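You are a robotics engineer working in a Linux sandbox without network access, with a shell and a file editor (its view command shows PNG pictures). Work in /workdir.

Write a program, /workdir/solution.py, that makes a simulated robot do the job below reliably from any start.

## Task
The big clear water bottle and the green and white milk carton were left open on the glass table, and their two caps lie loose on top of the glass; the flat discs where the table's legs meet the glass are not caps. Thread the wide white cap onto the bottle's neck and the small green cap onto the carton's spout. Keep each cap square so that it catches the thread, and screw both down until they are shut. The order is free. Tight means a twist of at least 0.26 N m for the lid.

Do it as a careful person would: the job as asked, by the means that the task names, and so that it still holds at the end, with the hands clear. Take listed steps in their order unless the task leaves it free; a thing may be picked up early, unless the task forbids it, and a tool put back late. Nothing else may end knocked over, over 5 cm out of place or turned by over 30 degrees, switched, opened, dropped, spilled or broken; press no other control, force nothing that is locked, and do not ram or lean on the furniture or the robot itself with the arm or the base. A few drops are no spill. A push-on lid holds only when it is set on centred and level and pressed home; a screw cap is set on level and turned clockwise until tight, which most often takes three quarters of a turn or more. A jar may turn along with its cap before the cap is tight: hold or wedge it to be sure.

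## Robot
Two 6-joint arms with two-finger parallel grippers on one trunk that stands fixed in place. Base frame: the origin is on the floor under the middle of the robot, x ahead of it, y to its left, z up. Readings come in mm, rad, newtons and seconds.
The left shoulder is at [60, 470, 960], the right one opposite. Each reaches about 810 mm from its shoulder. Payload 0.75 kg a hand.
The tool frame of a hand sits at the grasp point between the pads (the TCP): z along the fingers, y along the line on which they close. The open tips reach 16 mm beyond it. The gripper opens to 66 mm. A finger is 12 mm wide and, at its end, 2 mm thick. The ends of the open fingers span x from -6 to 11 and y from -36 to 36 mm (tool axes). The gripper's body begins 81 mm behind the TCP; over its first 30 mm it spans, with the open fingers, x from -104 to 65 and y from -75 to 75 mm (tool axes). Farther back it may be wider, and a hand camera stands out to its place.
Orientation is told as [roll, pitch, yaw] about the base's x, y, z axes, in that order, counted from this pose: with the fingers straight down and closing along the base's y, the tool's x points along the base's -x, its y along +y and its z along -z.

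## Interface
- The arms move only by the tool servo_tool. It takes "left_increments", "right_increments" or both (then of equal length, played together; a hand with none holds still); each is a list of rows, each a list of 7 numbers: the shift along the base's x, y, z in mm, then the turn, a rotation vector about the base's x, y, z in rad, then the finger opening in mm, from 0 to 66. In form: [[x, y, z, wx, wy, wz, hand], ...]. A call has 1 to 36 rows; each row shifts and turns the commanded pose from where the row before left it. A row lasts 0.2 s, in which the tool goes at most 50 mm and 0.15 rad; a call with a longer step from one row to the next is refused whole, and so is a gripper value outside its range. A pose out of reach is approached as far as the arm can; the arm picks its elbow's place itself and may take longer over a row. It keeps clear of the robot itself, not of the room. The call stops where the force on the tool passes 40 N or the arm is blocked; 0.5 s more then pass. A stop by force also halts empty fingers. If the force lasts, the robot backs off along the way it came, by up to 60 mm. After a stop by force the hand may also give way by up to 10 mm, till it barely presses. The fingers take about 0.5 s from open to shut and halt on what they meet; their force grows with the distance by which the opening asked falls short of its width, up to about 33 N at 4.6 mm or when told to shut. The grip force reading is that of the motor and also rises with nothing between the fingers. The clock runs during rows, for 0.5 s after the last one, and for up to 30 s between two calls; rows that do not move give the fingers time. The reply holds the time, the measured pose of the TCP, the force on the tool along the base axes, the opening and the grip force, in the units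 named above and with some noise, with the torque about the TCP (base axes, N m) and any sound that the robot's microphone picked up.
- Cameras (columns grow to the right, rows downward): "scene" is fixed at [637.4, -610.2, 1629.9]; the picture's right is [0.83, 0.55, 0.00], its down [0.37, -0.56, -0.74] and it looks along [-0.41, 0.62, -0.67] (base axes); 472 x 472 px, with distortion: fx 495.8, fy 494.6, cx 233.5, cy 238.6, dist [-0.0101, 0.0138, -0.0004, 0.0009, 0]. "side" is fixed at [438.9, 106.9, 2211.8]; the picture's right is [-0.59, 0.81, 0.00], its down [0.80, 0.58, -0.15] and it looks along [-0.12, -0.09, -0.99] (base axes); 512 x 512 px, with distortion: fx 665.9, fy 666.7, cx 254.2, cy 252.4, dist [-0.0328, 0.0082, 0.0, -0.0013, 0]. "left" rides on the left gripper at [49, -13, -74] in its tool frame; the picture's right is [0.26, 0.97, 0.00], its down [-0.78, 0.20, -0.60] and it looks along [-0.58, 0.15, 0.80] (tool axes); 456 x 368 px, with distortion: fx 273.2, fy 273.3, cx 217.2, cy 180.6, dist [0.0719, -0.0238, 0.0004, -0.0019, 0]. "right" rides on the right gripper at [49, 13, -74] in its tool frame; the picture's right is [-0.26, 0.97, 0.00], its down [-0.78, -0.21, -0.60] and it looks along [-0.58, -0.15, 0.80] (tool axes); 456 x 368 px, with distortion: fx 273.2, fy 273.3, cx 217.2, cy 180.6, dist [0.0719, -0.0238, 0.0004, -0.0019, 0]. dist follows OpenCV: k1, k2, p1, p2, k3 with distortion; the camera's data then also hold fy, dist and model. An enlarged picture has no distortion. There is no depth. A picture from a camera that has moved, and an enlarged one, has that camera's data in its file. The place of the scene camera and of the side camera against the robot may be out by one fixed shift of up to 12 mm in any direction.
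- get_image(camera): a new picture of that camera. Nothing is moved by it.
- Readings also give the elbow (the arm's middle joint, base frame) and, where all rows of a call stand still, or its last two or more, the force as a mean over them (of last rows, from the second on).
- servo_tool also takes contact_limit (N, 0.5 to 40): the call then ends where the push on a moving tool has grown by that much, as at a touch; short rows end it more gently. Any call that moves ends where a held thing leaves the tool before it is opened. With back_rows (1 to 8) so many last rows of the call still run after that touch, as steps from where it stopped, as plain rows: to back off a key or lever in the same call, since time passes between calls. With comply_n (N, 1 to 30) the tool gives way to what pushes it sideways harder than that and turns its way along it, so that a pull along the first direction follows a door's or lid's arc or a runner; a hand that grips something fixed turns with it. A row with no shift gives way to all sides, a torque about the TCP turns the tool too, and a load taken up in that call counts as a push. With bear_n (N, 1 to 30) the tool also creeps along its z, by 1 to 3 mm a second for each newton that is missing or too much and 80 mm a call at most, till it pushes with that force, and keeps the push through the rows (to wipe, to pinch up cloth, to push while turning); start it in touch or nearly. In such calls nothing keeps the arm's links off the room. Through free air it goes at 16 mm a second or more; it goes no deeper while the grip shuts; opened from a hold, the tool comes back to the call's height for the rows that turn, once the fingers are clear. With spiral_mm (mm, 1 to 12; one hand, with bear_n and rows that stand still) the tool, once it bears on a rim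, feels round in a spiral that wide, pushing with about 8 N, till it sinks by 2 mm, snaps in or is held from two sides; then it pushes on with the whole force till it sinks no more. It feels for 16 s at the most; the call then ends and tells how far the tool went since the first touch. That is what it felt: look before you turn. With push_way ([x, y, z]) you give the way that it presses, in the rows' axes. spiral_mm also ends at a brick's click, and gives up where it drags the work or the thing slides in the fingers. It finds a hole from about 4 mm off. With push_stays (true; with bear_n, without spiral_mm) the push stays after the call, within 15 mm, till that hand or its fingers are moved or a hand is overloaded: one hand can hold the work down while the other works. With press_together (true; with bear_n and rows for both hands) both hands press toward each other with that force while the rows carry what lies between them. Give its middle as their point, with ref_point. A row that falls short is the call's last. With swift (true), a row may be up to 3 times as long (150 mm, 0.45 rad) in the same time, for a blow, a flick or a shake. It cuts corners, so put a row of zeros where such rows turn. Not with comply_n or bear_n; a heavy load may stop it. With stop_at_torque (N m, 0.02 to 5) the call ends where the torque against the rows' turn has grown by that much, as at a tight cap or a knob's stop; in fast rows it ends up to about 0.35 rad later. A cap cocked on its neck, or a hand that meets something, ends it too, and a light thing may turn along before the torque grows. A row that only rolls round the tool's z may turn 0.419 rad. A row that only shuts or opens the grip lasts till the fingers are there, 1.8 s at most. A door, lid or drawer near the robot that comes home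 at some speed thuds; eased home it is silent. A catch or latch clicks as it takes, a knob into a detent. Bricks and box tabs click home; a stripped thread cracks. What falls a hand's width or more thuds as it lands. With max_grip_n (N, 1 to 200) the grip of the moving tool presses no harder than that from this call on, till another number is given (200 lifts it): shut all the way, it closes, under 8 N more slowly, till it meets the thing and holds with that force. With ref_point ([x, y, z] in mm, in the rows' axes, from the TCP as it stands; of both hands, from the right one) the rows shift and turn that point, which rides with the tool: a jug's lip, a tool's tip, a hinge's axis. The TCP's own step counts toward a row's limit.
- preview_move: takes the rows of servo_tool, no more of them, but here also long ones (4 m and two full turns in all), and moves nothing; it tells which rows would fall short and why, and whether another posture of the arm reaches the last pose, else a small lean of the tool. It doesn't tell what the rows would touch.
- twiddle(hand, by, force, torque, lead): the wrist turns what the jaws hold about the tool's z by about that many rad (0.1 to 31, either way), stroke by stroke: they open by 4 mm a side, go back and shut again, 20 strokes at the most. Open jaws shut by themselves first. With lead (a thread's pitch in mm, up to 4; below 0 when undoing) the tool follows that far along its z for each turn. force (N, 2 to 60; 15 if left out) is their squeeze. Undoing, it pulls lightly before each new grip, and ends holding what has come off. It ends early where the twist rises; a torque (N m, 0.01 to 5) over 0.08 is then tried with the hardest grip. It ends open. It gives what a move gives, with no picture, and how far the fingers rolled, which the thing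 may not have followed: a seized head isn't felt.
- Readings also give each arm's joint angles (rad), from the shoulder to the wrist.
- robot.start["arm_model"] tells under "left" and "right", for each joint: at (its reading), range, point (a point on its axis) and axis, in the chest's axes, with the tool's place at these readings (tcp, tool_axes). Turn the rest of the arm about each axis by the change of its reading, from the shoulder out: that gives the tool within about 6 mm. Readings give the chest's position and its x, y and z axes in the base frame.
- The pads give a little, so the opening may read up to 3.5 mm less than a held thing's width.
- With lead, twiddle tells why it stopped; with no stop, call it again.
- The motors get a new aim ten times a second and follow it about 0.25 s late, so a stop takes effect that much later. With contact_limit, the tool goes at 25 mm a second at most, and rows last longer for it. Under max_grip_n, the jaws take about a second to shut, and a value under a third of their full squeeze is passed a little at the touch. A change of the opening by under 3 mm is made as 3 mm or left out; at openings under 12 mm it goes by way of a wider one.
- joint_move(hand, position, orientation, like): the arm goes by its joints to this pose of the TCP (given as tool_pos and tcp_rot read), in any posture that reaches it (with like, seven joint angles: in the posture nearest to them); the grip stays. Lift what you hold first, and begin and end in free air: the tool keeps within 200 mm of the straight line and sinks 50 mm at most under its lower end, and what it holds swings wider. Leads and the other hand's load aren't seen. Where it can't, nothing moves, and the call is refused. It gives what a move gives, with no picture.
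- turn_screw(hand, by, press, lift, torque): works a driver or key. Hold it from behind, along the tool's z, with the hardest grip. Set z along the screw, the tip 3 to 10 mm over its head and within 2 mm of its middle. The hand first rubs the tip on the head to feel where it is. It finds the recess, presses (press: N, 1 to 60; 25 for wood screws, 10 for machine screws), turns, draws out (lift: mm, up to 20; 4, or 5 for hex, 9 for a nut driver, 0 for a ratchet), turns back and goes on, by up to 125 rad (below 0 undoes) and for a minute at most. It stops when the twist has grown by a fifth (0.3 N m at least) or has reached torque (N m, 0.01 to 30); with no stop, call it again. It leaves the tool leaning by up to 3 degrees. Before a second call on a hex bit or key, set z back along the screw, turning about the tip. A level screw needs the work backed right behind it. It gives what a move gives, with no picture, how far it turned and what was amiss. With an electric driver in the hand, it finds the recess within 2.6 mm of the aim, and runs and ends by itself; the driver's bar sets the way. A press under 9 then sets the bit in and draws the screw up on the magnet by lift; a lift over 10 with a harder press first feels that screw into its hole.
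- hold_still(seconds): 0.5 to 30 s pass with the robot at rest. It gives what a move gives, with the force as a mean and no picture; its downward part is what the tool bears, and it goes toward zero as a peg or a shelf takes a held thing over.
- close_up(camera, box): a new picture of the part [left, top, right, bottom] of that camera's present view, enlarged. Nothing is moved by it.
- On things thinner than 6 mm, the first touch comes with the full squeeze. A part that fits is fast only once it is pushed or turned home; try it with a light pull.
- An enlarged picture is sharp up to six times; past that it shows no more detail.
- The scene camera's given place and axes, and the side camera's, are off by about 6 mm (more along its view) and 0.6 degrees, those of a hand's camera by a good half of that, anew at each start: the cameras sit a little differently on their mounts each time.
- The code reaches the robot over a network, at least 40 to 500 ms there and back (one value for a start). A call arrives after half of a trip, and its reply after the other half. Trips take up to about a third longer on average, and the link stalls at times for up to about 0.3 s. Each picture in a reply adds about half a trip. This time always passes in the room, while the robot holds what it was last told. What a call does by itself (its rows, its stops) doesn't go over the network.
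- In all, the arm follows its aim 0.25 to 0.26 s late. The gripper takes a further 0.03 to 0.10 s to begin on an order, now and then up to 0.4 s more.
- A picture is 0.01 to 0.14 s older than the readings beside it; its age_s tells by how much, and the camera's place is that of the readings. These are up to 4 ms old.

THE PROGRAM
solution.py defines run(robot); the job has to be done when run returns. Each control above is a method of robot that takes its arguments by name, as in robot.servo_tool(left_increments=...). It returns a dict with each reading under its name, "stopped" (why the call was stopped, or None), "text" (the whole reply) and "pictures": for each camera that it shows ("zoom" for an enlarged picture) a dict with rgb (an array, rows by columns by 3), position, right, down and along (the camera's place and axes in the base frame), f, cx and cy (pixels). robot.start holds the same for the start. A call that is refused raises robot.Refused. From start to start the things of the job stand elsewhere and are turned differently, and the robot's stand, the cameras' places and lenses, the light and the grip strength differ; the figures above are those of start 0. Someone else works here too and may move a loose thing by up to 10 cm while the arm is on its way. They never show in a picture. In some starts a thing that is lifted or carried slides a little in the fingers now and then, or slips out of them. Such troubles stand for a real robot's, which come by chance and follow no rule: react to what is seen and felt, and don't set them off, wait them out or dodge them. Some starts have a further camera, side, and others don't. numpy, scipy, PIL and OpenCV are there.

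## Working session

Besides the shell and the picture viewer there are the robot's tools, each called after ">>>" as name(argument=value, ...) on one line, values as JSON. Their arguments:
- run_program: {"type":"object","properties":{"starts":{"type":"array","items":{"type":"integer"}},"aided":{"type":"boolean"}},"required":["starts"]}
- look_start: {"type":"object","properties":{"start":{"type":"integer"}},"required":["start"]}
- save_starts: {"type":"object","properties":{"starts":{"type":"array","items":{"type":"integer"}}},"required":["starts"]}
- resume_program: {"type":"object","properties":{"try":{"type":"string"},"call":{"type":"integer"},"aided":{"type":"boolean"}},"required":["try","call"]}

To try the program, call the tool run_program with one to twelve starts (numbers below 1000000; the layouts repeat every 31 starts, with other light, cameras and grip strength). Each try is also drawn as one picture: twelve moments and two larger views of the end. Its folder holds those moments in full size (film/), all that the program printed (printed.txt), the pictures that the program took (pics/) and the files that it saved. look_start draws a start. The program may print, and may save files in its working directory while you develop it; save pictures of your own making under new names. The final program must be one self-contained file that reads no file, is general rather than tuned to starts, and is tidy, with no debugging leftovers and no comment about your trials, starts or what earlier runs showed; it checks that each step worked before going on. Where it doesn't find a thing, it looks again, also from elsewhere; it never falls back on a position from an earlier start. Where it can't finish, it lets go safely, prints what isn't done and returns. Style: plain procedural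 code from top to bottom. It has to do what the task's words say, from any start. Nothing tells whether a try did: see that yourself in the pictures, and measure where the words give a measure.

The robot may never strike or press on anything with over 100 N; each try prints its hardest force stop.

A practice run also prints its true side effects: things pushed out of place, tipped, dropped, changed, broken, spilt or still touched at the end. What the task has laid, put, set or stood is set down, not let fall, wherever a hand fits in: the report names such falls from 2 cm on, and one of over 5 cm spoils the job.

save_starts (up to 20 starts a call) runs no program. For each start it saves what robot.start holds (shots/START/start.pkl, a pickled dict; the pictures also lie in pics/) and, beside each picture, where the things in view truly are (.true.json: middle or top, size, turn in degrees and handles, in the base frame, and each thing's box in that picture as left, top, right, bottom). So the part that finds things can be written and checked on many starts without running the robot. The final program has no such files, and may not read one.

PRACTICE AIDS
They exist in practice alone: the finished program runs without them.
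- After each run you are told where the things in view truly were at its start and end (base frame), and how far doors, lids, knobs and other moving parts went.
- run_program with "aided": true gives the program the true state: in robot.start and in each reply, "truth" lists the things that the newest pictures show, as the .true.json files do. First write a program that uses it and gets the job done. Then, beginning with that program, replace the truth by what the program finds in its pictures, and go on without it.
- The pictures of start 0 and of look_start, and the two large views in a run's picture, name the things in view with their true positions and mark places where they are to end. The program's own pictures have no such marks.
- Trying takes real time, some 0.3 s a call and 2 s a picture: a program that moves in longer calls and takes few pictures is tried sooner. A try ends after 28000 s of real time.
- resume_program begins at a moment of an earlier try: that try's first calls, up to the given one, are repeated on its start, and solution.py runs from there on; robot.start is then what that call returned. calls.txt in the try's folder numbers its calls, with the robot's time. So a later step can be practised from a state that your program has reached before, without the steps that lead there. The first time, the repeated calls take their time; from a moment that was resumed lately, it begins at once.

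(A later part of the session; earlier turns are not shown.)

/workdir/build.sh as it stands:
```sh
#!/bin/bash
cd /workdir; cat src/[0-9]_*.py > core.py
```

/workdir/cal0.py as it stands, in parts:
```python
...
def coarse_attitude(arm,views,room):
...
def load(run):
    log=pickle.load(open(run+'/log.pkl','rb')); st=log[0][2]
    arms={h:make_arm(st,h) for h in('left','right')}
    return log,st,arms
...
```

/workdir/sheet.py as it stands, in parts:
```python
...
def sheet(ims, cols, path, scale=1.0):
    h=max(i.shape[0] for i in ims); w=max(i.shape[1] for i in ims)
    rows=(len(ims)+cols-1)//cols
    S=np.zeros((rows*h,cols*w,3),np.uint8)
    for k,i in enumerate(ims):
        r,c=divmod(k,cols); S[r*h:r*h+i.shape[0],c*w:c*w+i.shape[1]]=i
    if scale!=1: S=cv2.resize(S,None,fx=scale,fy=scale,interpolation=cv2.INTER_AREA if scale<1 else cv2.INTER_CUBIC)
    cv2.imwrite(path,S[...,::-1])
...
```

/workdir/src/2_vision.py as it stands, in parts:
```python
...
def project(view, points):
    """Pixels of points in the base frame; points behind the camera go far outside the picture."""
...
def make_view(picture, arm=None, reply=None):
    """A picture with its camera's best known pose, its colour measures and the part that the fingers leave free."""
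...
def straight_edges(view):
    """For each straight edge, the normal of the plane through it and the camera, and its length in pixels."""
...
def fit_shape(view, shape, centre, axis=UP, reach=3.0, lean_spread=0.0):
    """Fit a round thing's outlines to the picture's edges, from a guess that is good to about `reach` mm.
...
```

```bash
cd /workdir && cat cal0.py dev.py sheet.py zs.py pics.py solution.py
```

```text
from core import *
import pickle,sys
np.set_printoptions(precision=2,suppress=True,linewidth=170)
def coarse_attitude(arm,views,room):
    base,slope,weight=[],[],[]
    for v in views:
        n,l=v['edges']; n=n@true_camera(arm,v['angles'],np.zeros(12))[:3,:3].T
        ax=forward(arm,v['angles'])[1]
        for d in room.T:
            k=np.abs(n@d)<10*DEG
            base.append(n[k]@d); slope.append(np.cross(n[k],d)@ax.T); weight.append(l[k])
    base,slope,weight=np.concatenate(base),np.vstack(slope),np.concatenate(weight)
    sp=ERROR_SPREAD[:6]
    x=np.random.default_rng(0).normal(size=(300,6))*sp
    outer=(slope[:,:,None]*slope[:,None,:]).reshape(-1,36)
    for s in np.repeat([1.5,1.0,0.7,0.5,0.35],5)*DEG:
        r=base+x@slope.T; w=weight/100*np.exp(-0.5*(r/s)**2)
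        x=np.linalg.solve((w@outer).reshape(-1,6,6)/s**2+np.diag(sp**-2.),-((w*base)@slope/s**2)[...,None])[...,0]
    sc=w.sum(1)-0.1*((x/sp)**2).sum(1)
    return x[sc.argmax()],sc
def load(run):
    log=pickle.load(open(run+'/log.pkl','rb')); st=log[0][2]
    arms={h:make_arm(st,h) for h in('left','right')}
    return log,st,arms
if __name__=='__main__':
  for s in (1,3,15):
    log,st,arms=load(f'runs/008_start{s}')
    for h,arm in arms.items():
        views=[]
        for k,m,r in log:
            if k=='pic' and m['cam']==h and h in r['pictures']:
                v=make_view(r['pictures'][h],arm,m['state']); v['edges']=straight_edges(v); views.append(v)
        for n in (3,5,len(views)):
            x,sc=coarse_attitude(arm,views[:n],np.eye(3)); print(s,h,n,x/DEG,sc.max(),(sc>0.97*sc.max()).mean())
import sys; sys.path.insert(0,'/workdir')
from kin import *
import pickle, time
np.set_printoptions(precision=2,suppress=True,linewidth=170)
D=np.radians
class Rig:
    def __init__(s,robot,start=None):
        s.r=robot; s.last=robot.start; s.log=[]
        st=robot.start if 'arm_model' in robot.start else pickle.load(open(f'/workdir/shots/{start}/start.pkl','rb'))
        s.arm={h:Arm(st,h) for h in('left','right')}
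        s.cmd={h:s.read(h) for h in s.arm}; s.w={h:66 for h in s.arm}
        s.log.append(('start',None,robot.start))
    def read(s,h): return pose(s.last[h+'_tool_pos'],rpy(s.last[h+'_tcp_rot']))
    def q(s,h): return np.array(s.last[h+'_joint angles'])[J]
    def truth(s,name,size=None):
        for t in s.last['truth']:
            if t['name']==name and (size is None or abs(max(t['size'])-size)<8): return t
    def rows(s,h,Ts,w,step=30,turn=0.12):
        rows=[];A=s.cmd[h]
        for T in Ts:
            dp=T[:3,3]-A[:3,3]; dr=unrv(T[:3,:3]@A[:3,:3].T)
            n=int(max(1,np.ceil(np.linalg.norm(dp)/step),np.ceil(np.linalg.norm(dr)/turn)))
            rows+=[[*map(float,dp/n),*map(float,dr/n),float(w)]]*n; A=T
        return rows
    def go(s,h,Ts,w=None,step=30,turn=0.12,still=0,tag='',**kw):
        if isinstance(Ts,np.ndarray): Ts=[Ts]
        if w is not None: s.w[h]=w
        rows=s.rows(h,Ts,s.w[h],step,turn)+[[0,0,0,0,0,0,float(s.w[h])]]*still
        for i in range(0,len(rows),36):
            s.last=s.r.servo_tool(**{h+'_increments':rows[i:i+36]},**kw)
            if s.last['stopped']: break
        s.cmd[h]=Ts[-1].copy()
        s.say(h,tag)
        if s.last['stopped']: s.cmd[h]=s.read(h)
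        return s.last
    def say(s,h,tag):
        r=s.last; T=s.read(h); C=s.cmd[h]
        extra=[l for l in r['text'].split('\n') if not l.startswith(('left_','right_','chest','time_s')) and 'joints allow' not in l]
        print(f"{r['time_s']:6.1f} {tag:10s} {h[0]} p",T[:3,3],'err',T[:3,3]-C[:3,3],np.degrees(unrv(T[:3,:3]@C[:3,:3].T)),'F',np.array(r[h+'_force']),'M',np.array(r[h+'_moment']),'w',r[h+'_width'],r[h+'_grasp_force'],r['stopped'] or '',extra or '')
        s.log.append(('move',dict(h=h,tag=tag,cmd=C.copy()),r))
    def pic(s,cam,tag='',box=None):
        r=s.r.get_image(camera=cam) if box is None else s.r.close_up(camera=cam,box=[int(b) for b in box])
        s.log.append(('pic',dict(cam=cam,tag=tag,state=s.last),r)); return list(r['pictures'].values())[0]
    def zoom(s,cam,P,half,tag='',ref=None):
        p=ref if ref is not None else s.r.start['pictures'][cam]
        uv,z=proj(p,np.array(P,float)); r=max(half*p['f']/z,p['rgb'].shape[1]/12); H,W=p['rgb'].shape[:2]; ry=r*H/W
        c=np.clip(uv,[r,ry],[W-r,H-ry])
        return s.pic(cam,tag,[max(0,c[0]-r),max(0,c[1]-ry),min(W,c[0]+r),min(H,c[1]+ry)])
    def save(s): pickle.dump(s.log,open('log.pkl','wb'))
def proj(p,P):
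    d=P-p['position']; z=d@p['along']; x=d@p['right']/z; y=d@p['down']/z
    if 'dist' in p:
        k1,k2,p1,p2,k3=p['dist']; r2=x*x+y*y; k=1+k1*r2+k2*r2*r2
        x,y=x*k+2*p1*x*y+p2*(r2+2*x*x), y*k+p1*(r2+2*y*y)+2*p2*x*y
    return np.stack([p['cx']+p['f']*x,p['cy']+p.get('fy',p['f'])*y],-1),z
def shift(T,d): T=T.copy(); T[:3,3]+=d; return T
def settle(g,h,T,tol=0.8,n=6,tag='settle'):
    for i in range(n):
        M=g.read(h); e=T[:3,3]-M[:3,3]; r=unrv(T[:3,:3]@M[:3,:3].T)
        if np.linalg.norm(e)<tol and np.linalg.norm(r)<0.008: break
        C=g.cmd[h]; g.go(h,pose(C[:3,3]+e,rv(r)@C[:3,:3]),tag=tag)
def tr(g):
    print('      TRUTH',[(t['name'][:4],t['centre'],t['yaw'],t['tilt']) for t in g.last['truth']])
def resume(robot,n):
    st=pickle.load(open(f'/workdir/shots/{n}/start.pkl','rb')); robot.start['pictures']=st['pictures']
    return Rig(robot,n)
def raw(g,h,rows,tag='',**kw):
    g.last=g.r.servo_tool(**{h+'_increments':[[float(x) for x in r] for r in rows]},**kw); g.cmd[h]=g.read(h); r=g.last
    T=g.read(h); extra=[l for l in r['text'].split('\n') if not l.startswith(('left_','right_','chest','time_s')) and 'joints allow' not in l]
    print(f"{r['time_s']:6.1f} {tag:6s}",T[:3,3],np.degrees(r[h+'_tcp_rot']).round(1),'F',np.array(r[h+'_force']),'M',np.array(r[h+'_moment']),'w',r[h+'_width'],[e[:90] for e in extra] or '')
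    g.log.append(('move',dict(h=h,tag=tag,cmd=T),r))
def tr2(g,a,s):
    A=g.truth(a); B=g.truth('lid',s); print('         ',A['centre'],A['yaw'],A['tilt'],'| cap',B['centre'],B['foot_top_z'],B['yaw'],B['tilt'],'rel',(B['yaw']-A['yaw'])%360)
import sys, pickle, numpy as np, cv2
def sheet(ims, cols, path, scale=1.0):
    h=max(i.shape[0] for i in ims); w=max(i.shape[1] for i in ims)
    rows=(len(ims)+cols-1)//cols
    S=np.zeros((rows*h,cols*w,3),np.uint8)
    for k,i in enumerate(ims):
        r,c=divmod(k,cols); S[r*h:r*h+i.shape[0],c*w:c*w+i.shape[1]]=i
    if scale!=1: S=cv2.resize(S,None,fx=scale,fy=scale,interpolation=cv2.INTER_AREA if scale<1 else cv2.INTER_CUBIC)
    cv2.imwrite(path,S[...,::-1])
if __name__=='__main__':
    cam=sys.argv[1]; a,b=int(sys.argv[2]),int(sys.argv[3])
    ims=[]
    for i in range(a,b):
        s=pickle.load(open(f'shots/{i}/start.pkl','rb'))
        if cam in s['pictures']:
            im=s['pictures'][cam]['rgb'].copy()
            cv2.putText(im,str(i),(5,20),0,0.7,(255,255,0),2)
            ims.append(im)
    sheet(ims,4,f'v/{cam}_{a}.png')
from dev import *
from sheet import *
ims=[]
for run in sys.argv[2:]:
    log=pickle.load(open(run+'/log.pkl','rb'))
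    for k,m,r in log:
        if k=='pic' and 'zoom' in r['pictures'] and m['tag'] in sys.argv[1].split(','): ims.append(r['pictures']['zoom']['rgb'])
sheet(ims,5,'v/a.png',0.85)
from sheet import *
import glob,sys
fs=sorted(glob.glob(sys.argv[1]+'/pics/*.png'))
fs=[f for f in fs if not f.split('/')[-1].startswith('000')]
if len(sys.argv)>2: fs=fs[int(sys.argv[2]):int(sys.argv[3])]
ims=[]
for f in fs:
    im=cv2.imread(f)[...,::-1].copy(); cv2.putText(im,f.split('/')[-1][:-4],(3,14),0,0.5,(255,255,0),1); ims.append(im)
sheet(ims,4,'v/a.png'); print(len(fs))
import sys; sys.path.insert(0,'/workdir')
from dev import *
def run(robot):
    g=Rig(robot)
    try:
        b=np.array(g.truth('big water bottle')['centre']); c=np.array(g.truth('milk carton')['centre'])
        wc=np.array(g.truth('lid',46)['centre']); gc=np.array(g.truth('lid',27)['centre'])
        ring=np.array([b[0],b[1],1010]); sp=np.array([c[0],c[1],980])
        def P(p,z,az,tilt,back=0): return pose([p[0]-back*np.cos(az),p[1]-back*np.sin(az),z],toolR(az,D(tilt)))
        def shot(h,T,tag,at=None,half=40):
            g.go(h,T,tag=tag,still=2); p=g.pic(h,tag)
            if at is not None: g.zoom(h,at,half,tag,p)
        def bands(h):
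            q0,_=g.arm[h].ik(g.cmd[h],g.q(h))
            for s in (1,0,-1,0,1,0):
                g.go(h,g.arm[h].fk(q0+s*np.array([.04,-.05,-.05,.07,.07,.07])),tag=f'band{s}',still=2,step=8)
                if s==0: g.pic(h,'band')
        g.go('left',pose([300,420,1145],toolR(0,0)))
        h='right'; az=np.arctan2(b[1]+470,b[0]-60)
        shot(h,P(b,1130,az,0,200),'survey',ring,60)
        shot(h,P(b,1130,az,-20,160),'survey',ring,60)
        shot(h,P(b,1080,az,10,90),'ring',ring)
        for d in (0,40,-40):
            shot(h,P(b,1075,az+D(d),40,60),'ring',ring)
        shot(h,P(b,1040,az,40,70),'ring',ring)
        g.go(h,P(b,1100,az,40,0)); bands(h)
        a=D(70)
        g.go(h,P(wc,1080,a,0))
        shot(h,P(wc,950,a,0,30),'wc',wc)
        shot(h,P(wc,860,a,40,50),'wc',wc)
        shot(h,P(wc,810,a,40,30),'wc',wc)
        g.go(h,P(wc,850,a,40,0)); bands(h)
        g.go(h,P(wc,1100,a,20,0))
        g.go(h,pose([300,-420,1145],toolR(0,0)))
        h='left'; az=np.arctan2(c[1]-470,c[0]-60)
        shot(h,pose([280,200,1150],toolR(D(-40),D(-15))),'survey')
        for d in (0,60,120,150,60,-60,-120,-150,-60):
            shot(h,P(c,1030,az+D(d),0),'spout',sp)
        g.go(h,P(c,1060,az,0)); bands(h)
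        a=D(-90)
        g.go(h,P(gc,1080,a,0))
        shot(h,P(gc,930,a,0),'gc',gc)
        shot(h,P(gc,800,a,0),'gc',gc,30)
        g.go(h,P(gc,830,a,0)); bands(h)
    finally: g.save()
```

```bash
cd /workdir && python zs.py ring,wc runs/008_start1 runs/008_start3 runs/008_start15 && cp v/a.png v/b.png && python zs.py spout,gc runs/008_start3 runs/008_start15
```

```text
(no output)
```

View /workdir/v/b.png

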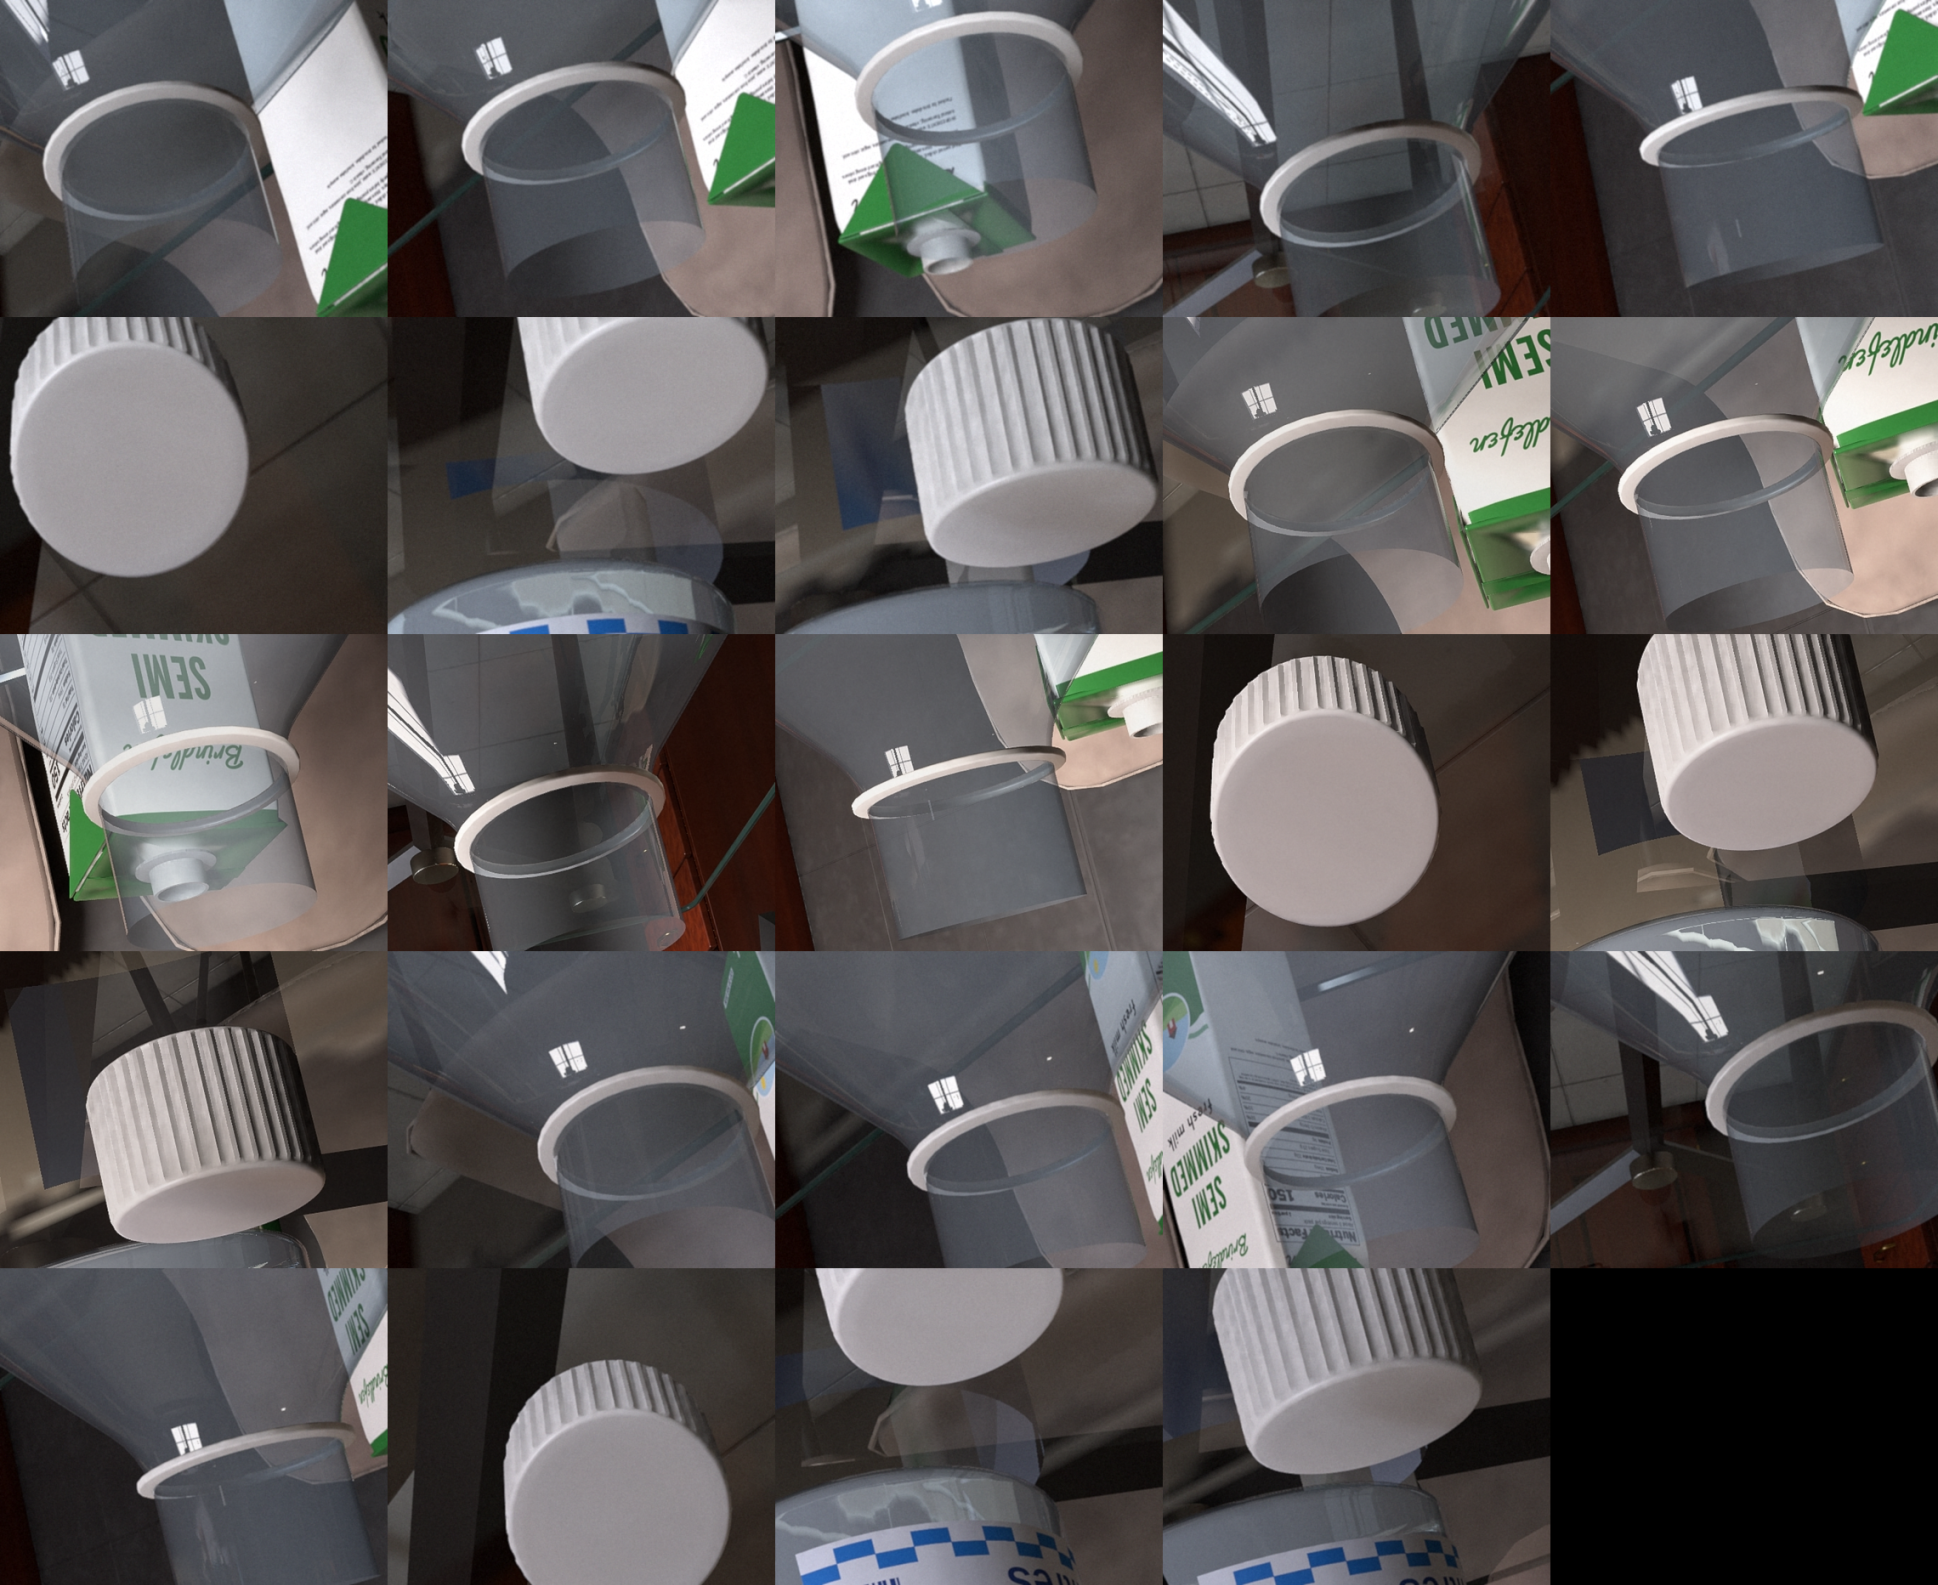

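View /workdir/v/a.png

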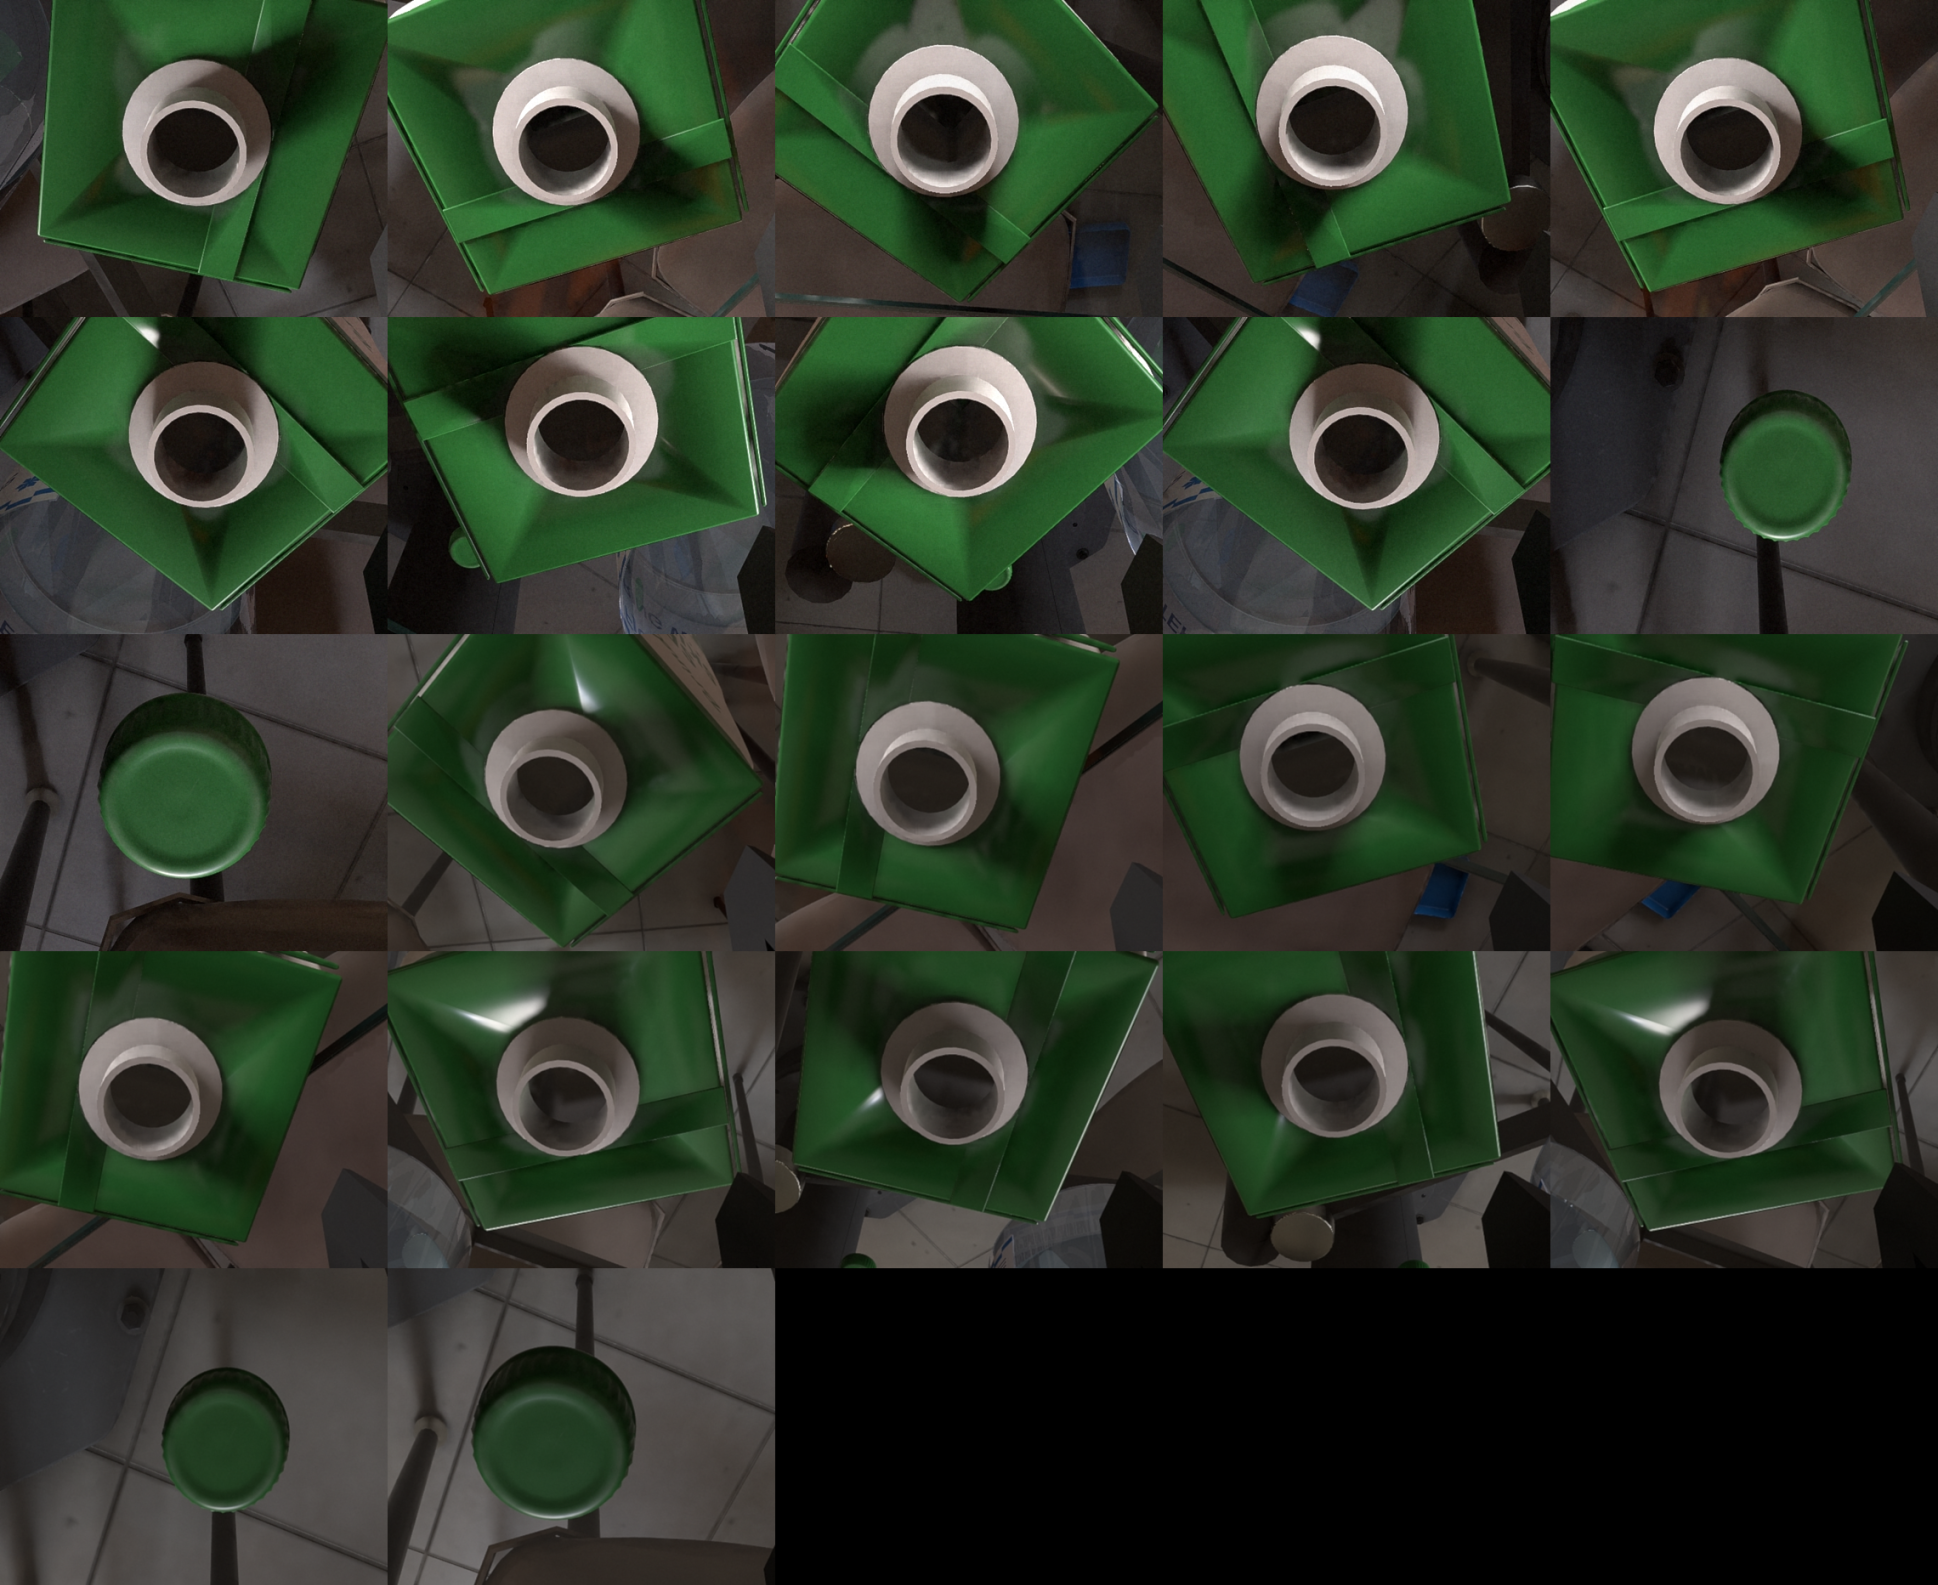

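```bash
cd /workdir && cat > ft.py <<'EOF'
from cal0 import *
from sheet import sheet
SH={'wc':dict(outlines=[([(23,-28),(23,-1),(22,0)],'white',1)],z=778),
    'gc':dict(outlines=[([(13.5,-11),(13,-1.5),(11.8,0)],'green',1)],z=761),
    'spout':dict(outlines=[([(15.5,-7.5)],'white',1),([(8.8,0)],'white',-1)],z=983),
    'ring':dict(outlines=[([(23.2,-1.5),(23.2,0)],'white',1),([(20.2,0)],'white',-1)],z=1010)}
def truths(log):
    T={}
    for k,m,r in log:
        for t in r.get('truth',[]):
            n={'big water bottle':'ring','milk carton':'spout'}.get(t['name']) or (('wc' if max(t['size'])>38 else 'gc') if t['name']=='lid' else None)
            if n and n not in T: T[n]=np.array([*t['centre'][:2],SH[n]['z']],float)
    return T
def draw(v,f):
    im=v['rgb'].copy(); P,N,res,w,sc=f['debug']; px=project(v,P)
    for p,n,r,ww in zip(px,N,res,w):
        cv2.circle(im,tuple((p*16).astype(int)),14,(255,0,0),-1,cv2.LINE_AA,4)
        if ww>0.2: cv2.circle(im,tuple(((p+n*r*sc)*16).astype(int)),14,(0,255,255),-1,cv2.LINE_AA,4)
    return im
if __name__=='__main__':
  ims=[]
  for s in map(int,sys.argv[2:]):
    log,st,arms=load(f'runs/008_start{s}'); T=truths(log)
    for h,arm in arms.items():
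        views=[]
        for k,m,r in log:
            if k=='pic' and m['cam']==h and h in r['pictures']:
                v=make_view(r['pictures'][h],arm,m['state']); v['edges']=straight_edges(v); views.append(v)
        arm['error'][:6]=coarse_attitude(arm,views,np.eye(3))[0]
        for k,m,r in log:
            if k=='pic' and m['cam']==h and 'zoom' in r['pictures'] and m['tag'] in sys.argv[1].split(','):
                v=make_view(r['pictures']['zoom'],arm,m['state'])
                f=fit_shape(v,SH[m['tag']],T[m['tag']],reach=6)
                print(s,m['tag'],f['centre']-T[m['tag']],round(f['match'],2),round(f['seen'],2),np.sqrt(np.diag(np.linalg.inv(f['information']))))
                ims.append(draw(v,f))
  sheet(ims,4,'v/a.png')
EOF
./build.sh; python ft.py ring,wc 3 15
```

```text
3 ring [7.88 8.33 2.56] 0.71 1.0 [0.62 0.56 0.55]
3 ring [ 2.13  5.1  -7.27] 0.07 1.0 [1.62 2.14 1.21]
3 ring [ 8.67  8.27 -0.44] 0.18 1.0 [0.44 1.4  0.74]
3 ring [7.57 2.64 5.38] 0.72 1.0 [0.76 0.17 0.34]
3 ring [ 6.26  7.5  -2.27] 0.13 1.0 [1.73 1.86 0.51]
3 wc [7.98 7.89 0.84] 0.88 1.0 [0.21 0.26 0.67]
3 wc [7.77 7.33 5.84] 0.8 0.72 [0.48 0.69 0.45]
3 wc [15.06 15.87 -7.62] 0.32 1.0 [0.36 0.64 0.61]
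15 ring [-8.28  5.93 -2.83] 0.64 1.0 [0.57 0.59 0.56]
15 ring [-7.71  6.29 -1.  ] 0.49 1.0 [0.88 0.87 0.51]
15 ring [ -4.8  -22.33  12.24] 0.23 0.99 [0.5  1.49 0.75]
15 ring [-6.11  3.52 -0.5 ] 0.72 0.97 [0.65 0.2  0.34]
15 ring [-7.55  6.63 -0.15] 0.39 1.0 [1.48 1.53 0.43]
15 wc [-8.79  2.09 -1.47] 0.84 0.74 [0.21 0.35 1.04]
15 wc [-9.61  3.61  1.24] 0.97 0.41 [0.85 1.47 0.96]
15 wc [ 5.09 23.64 -8.09] 0.5 0.8 [0.35 0.62 0.35]
```

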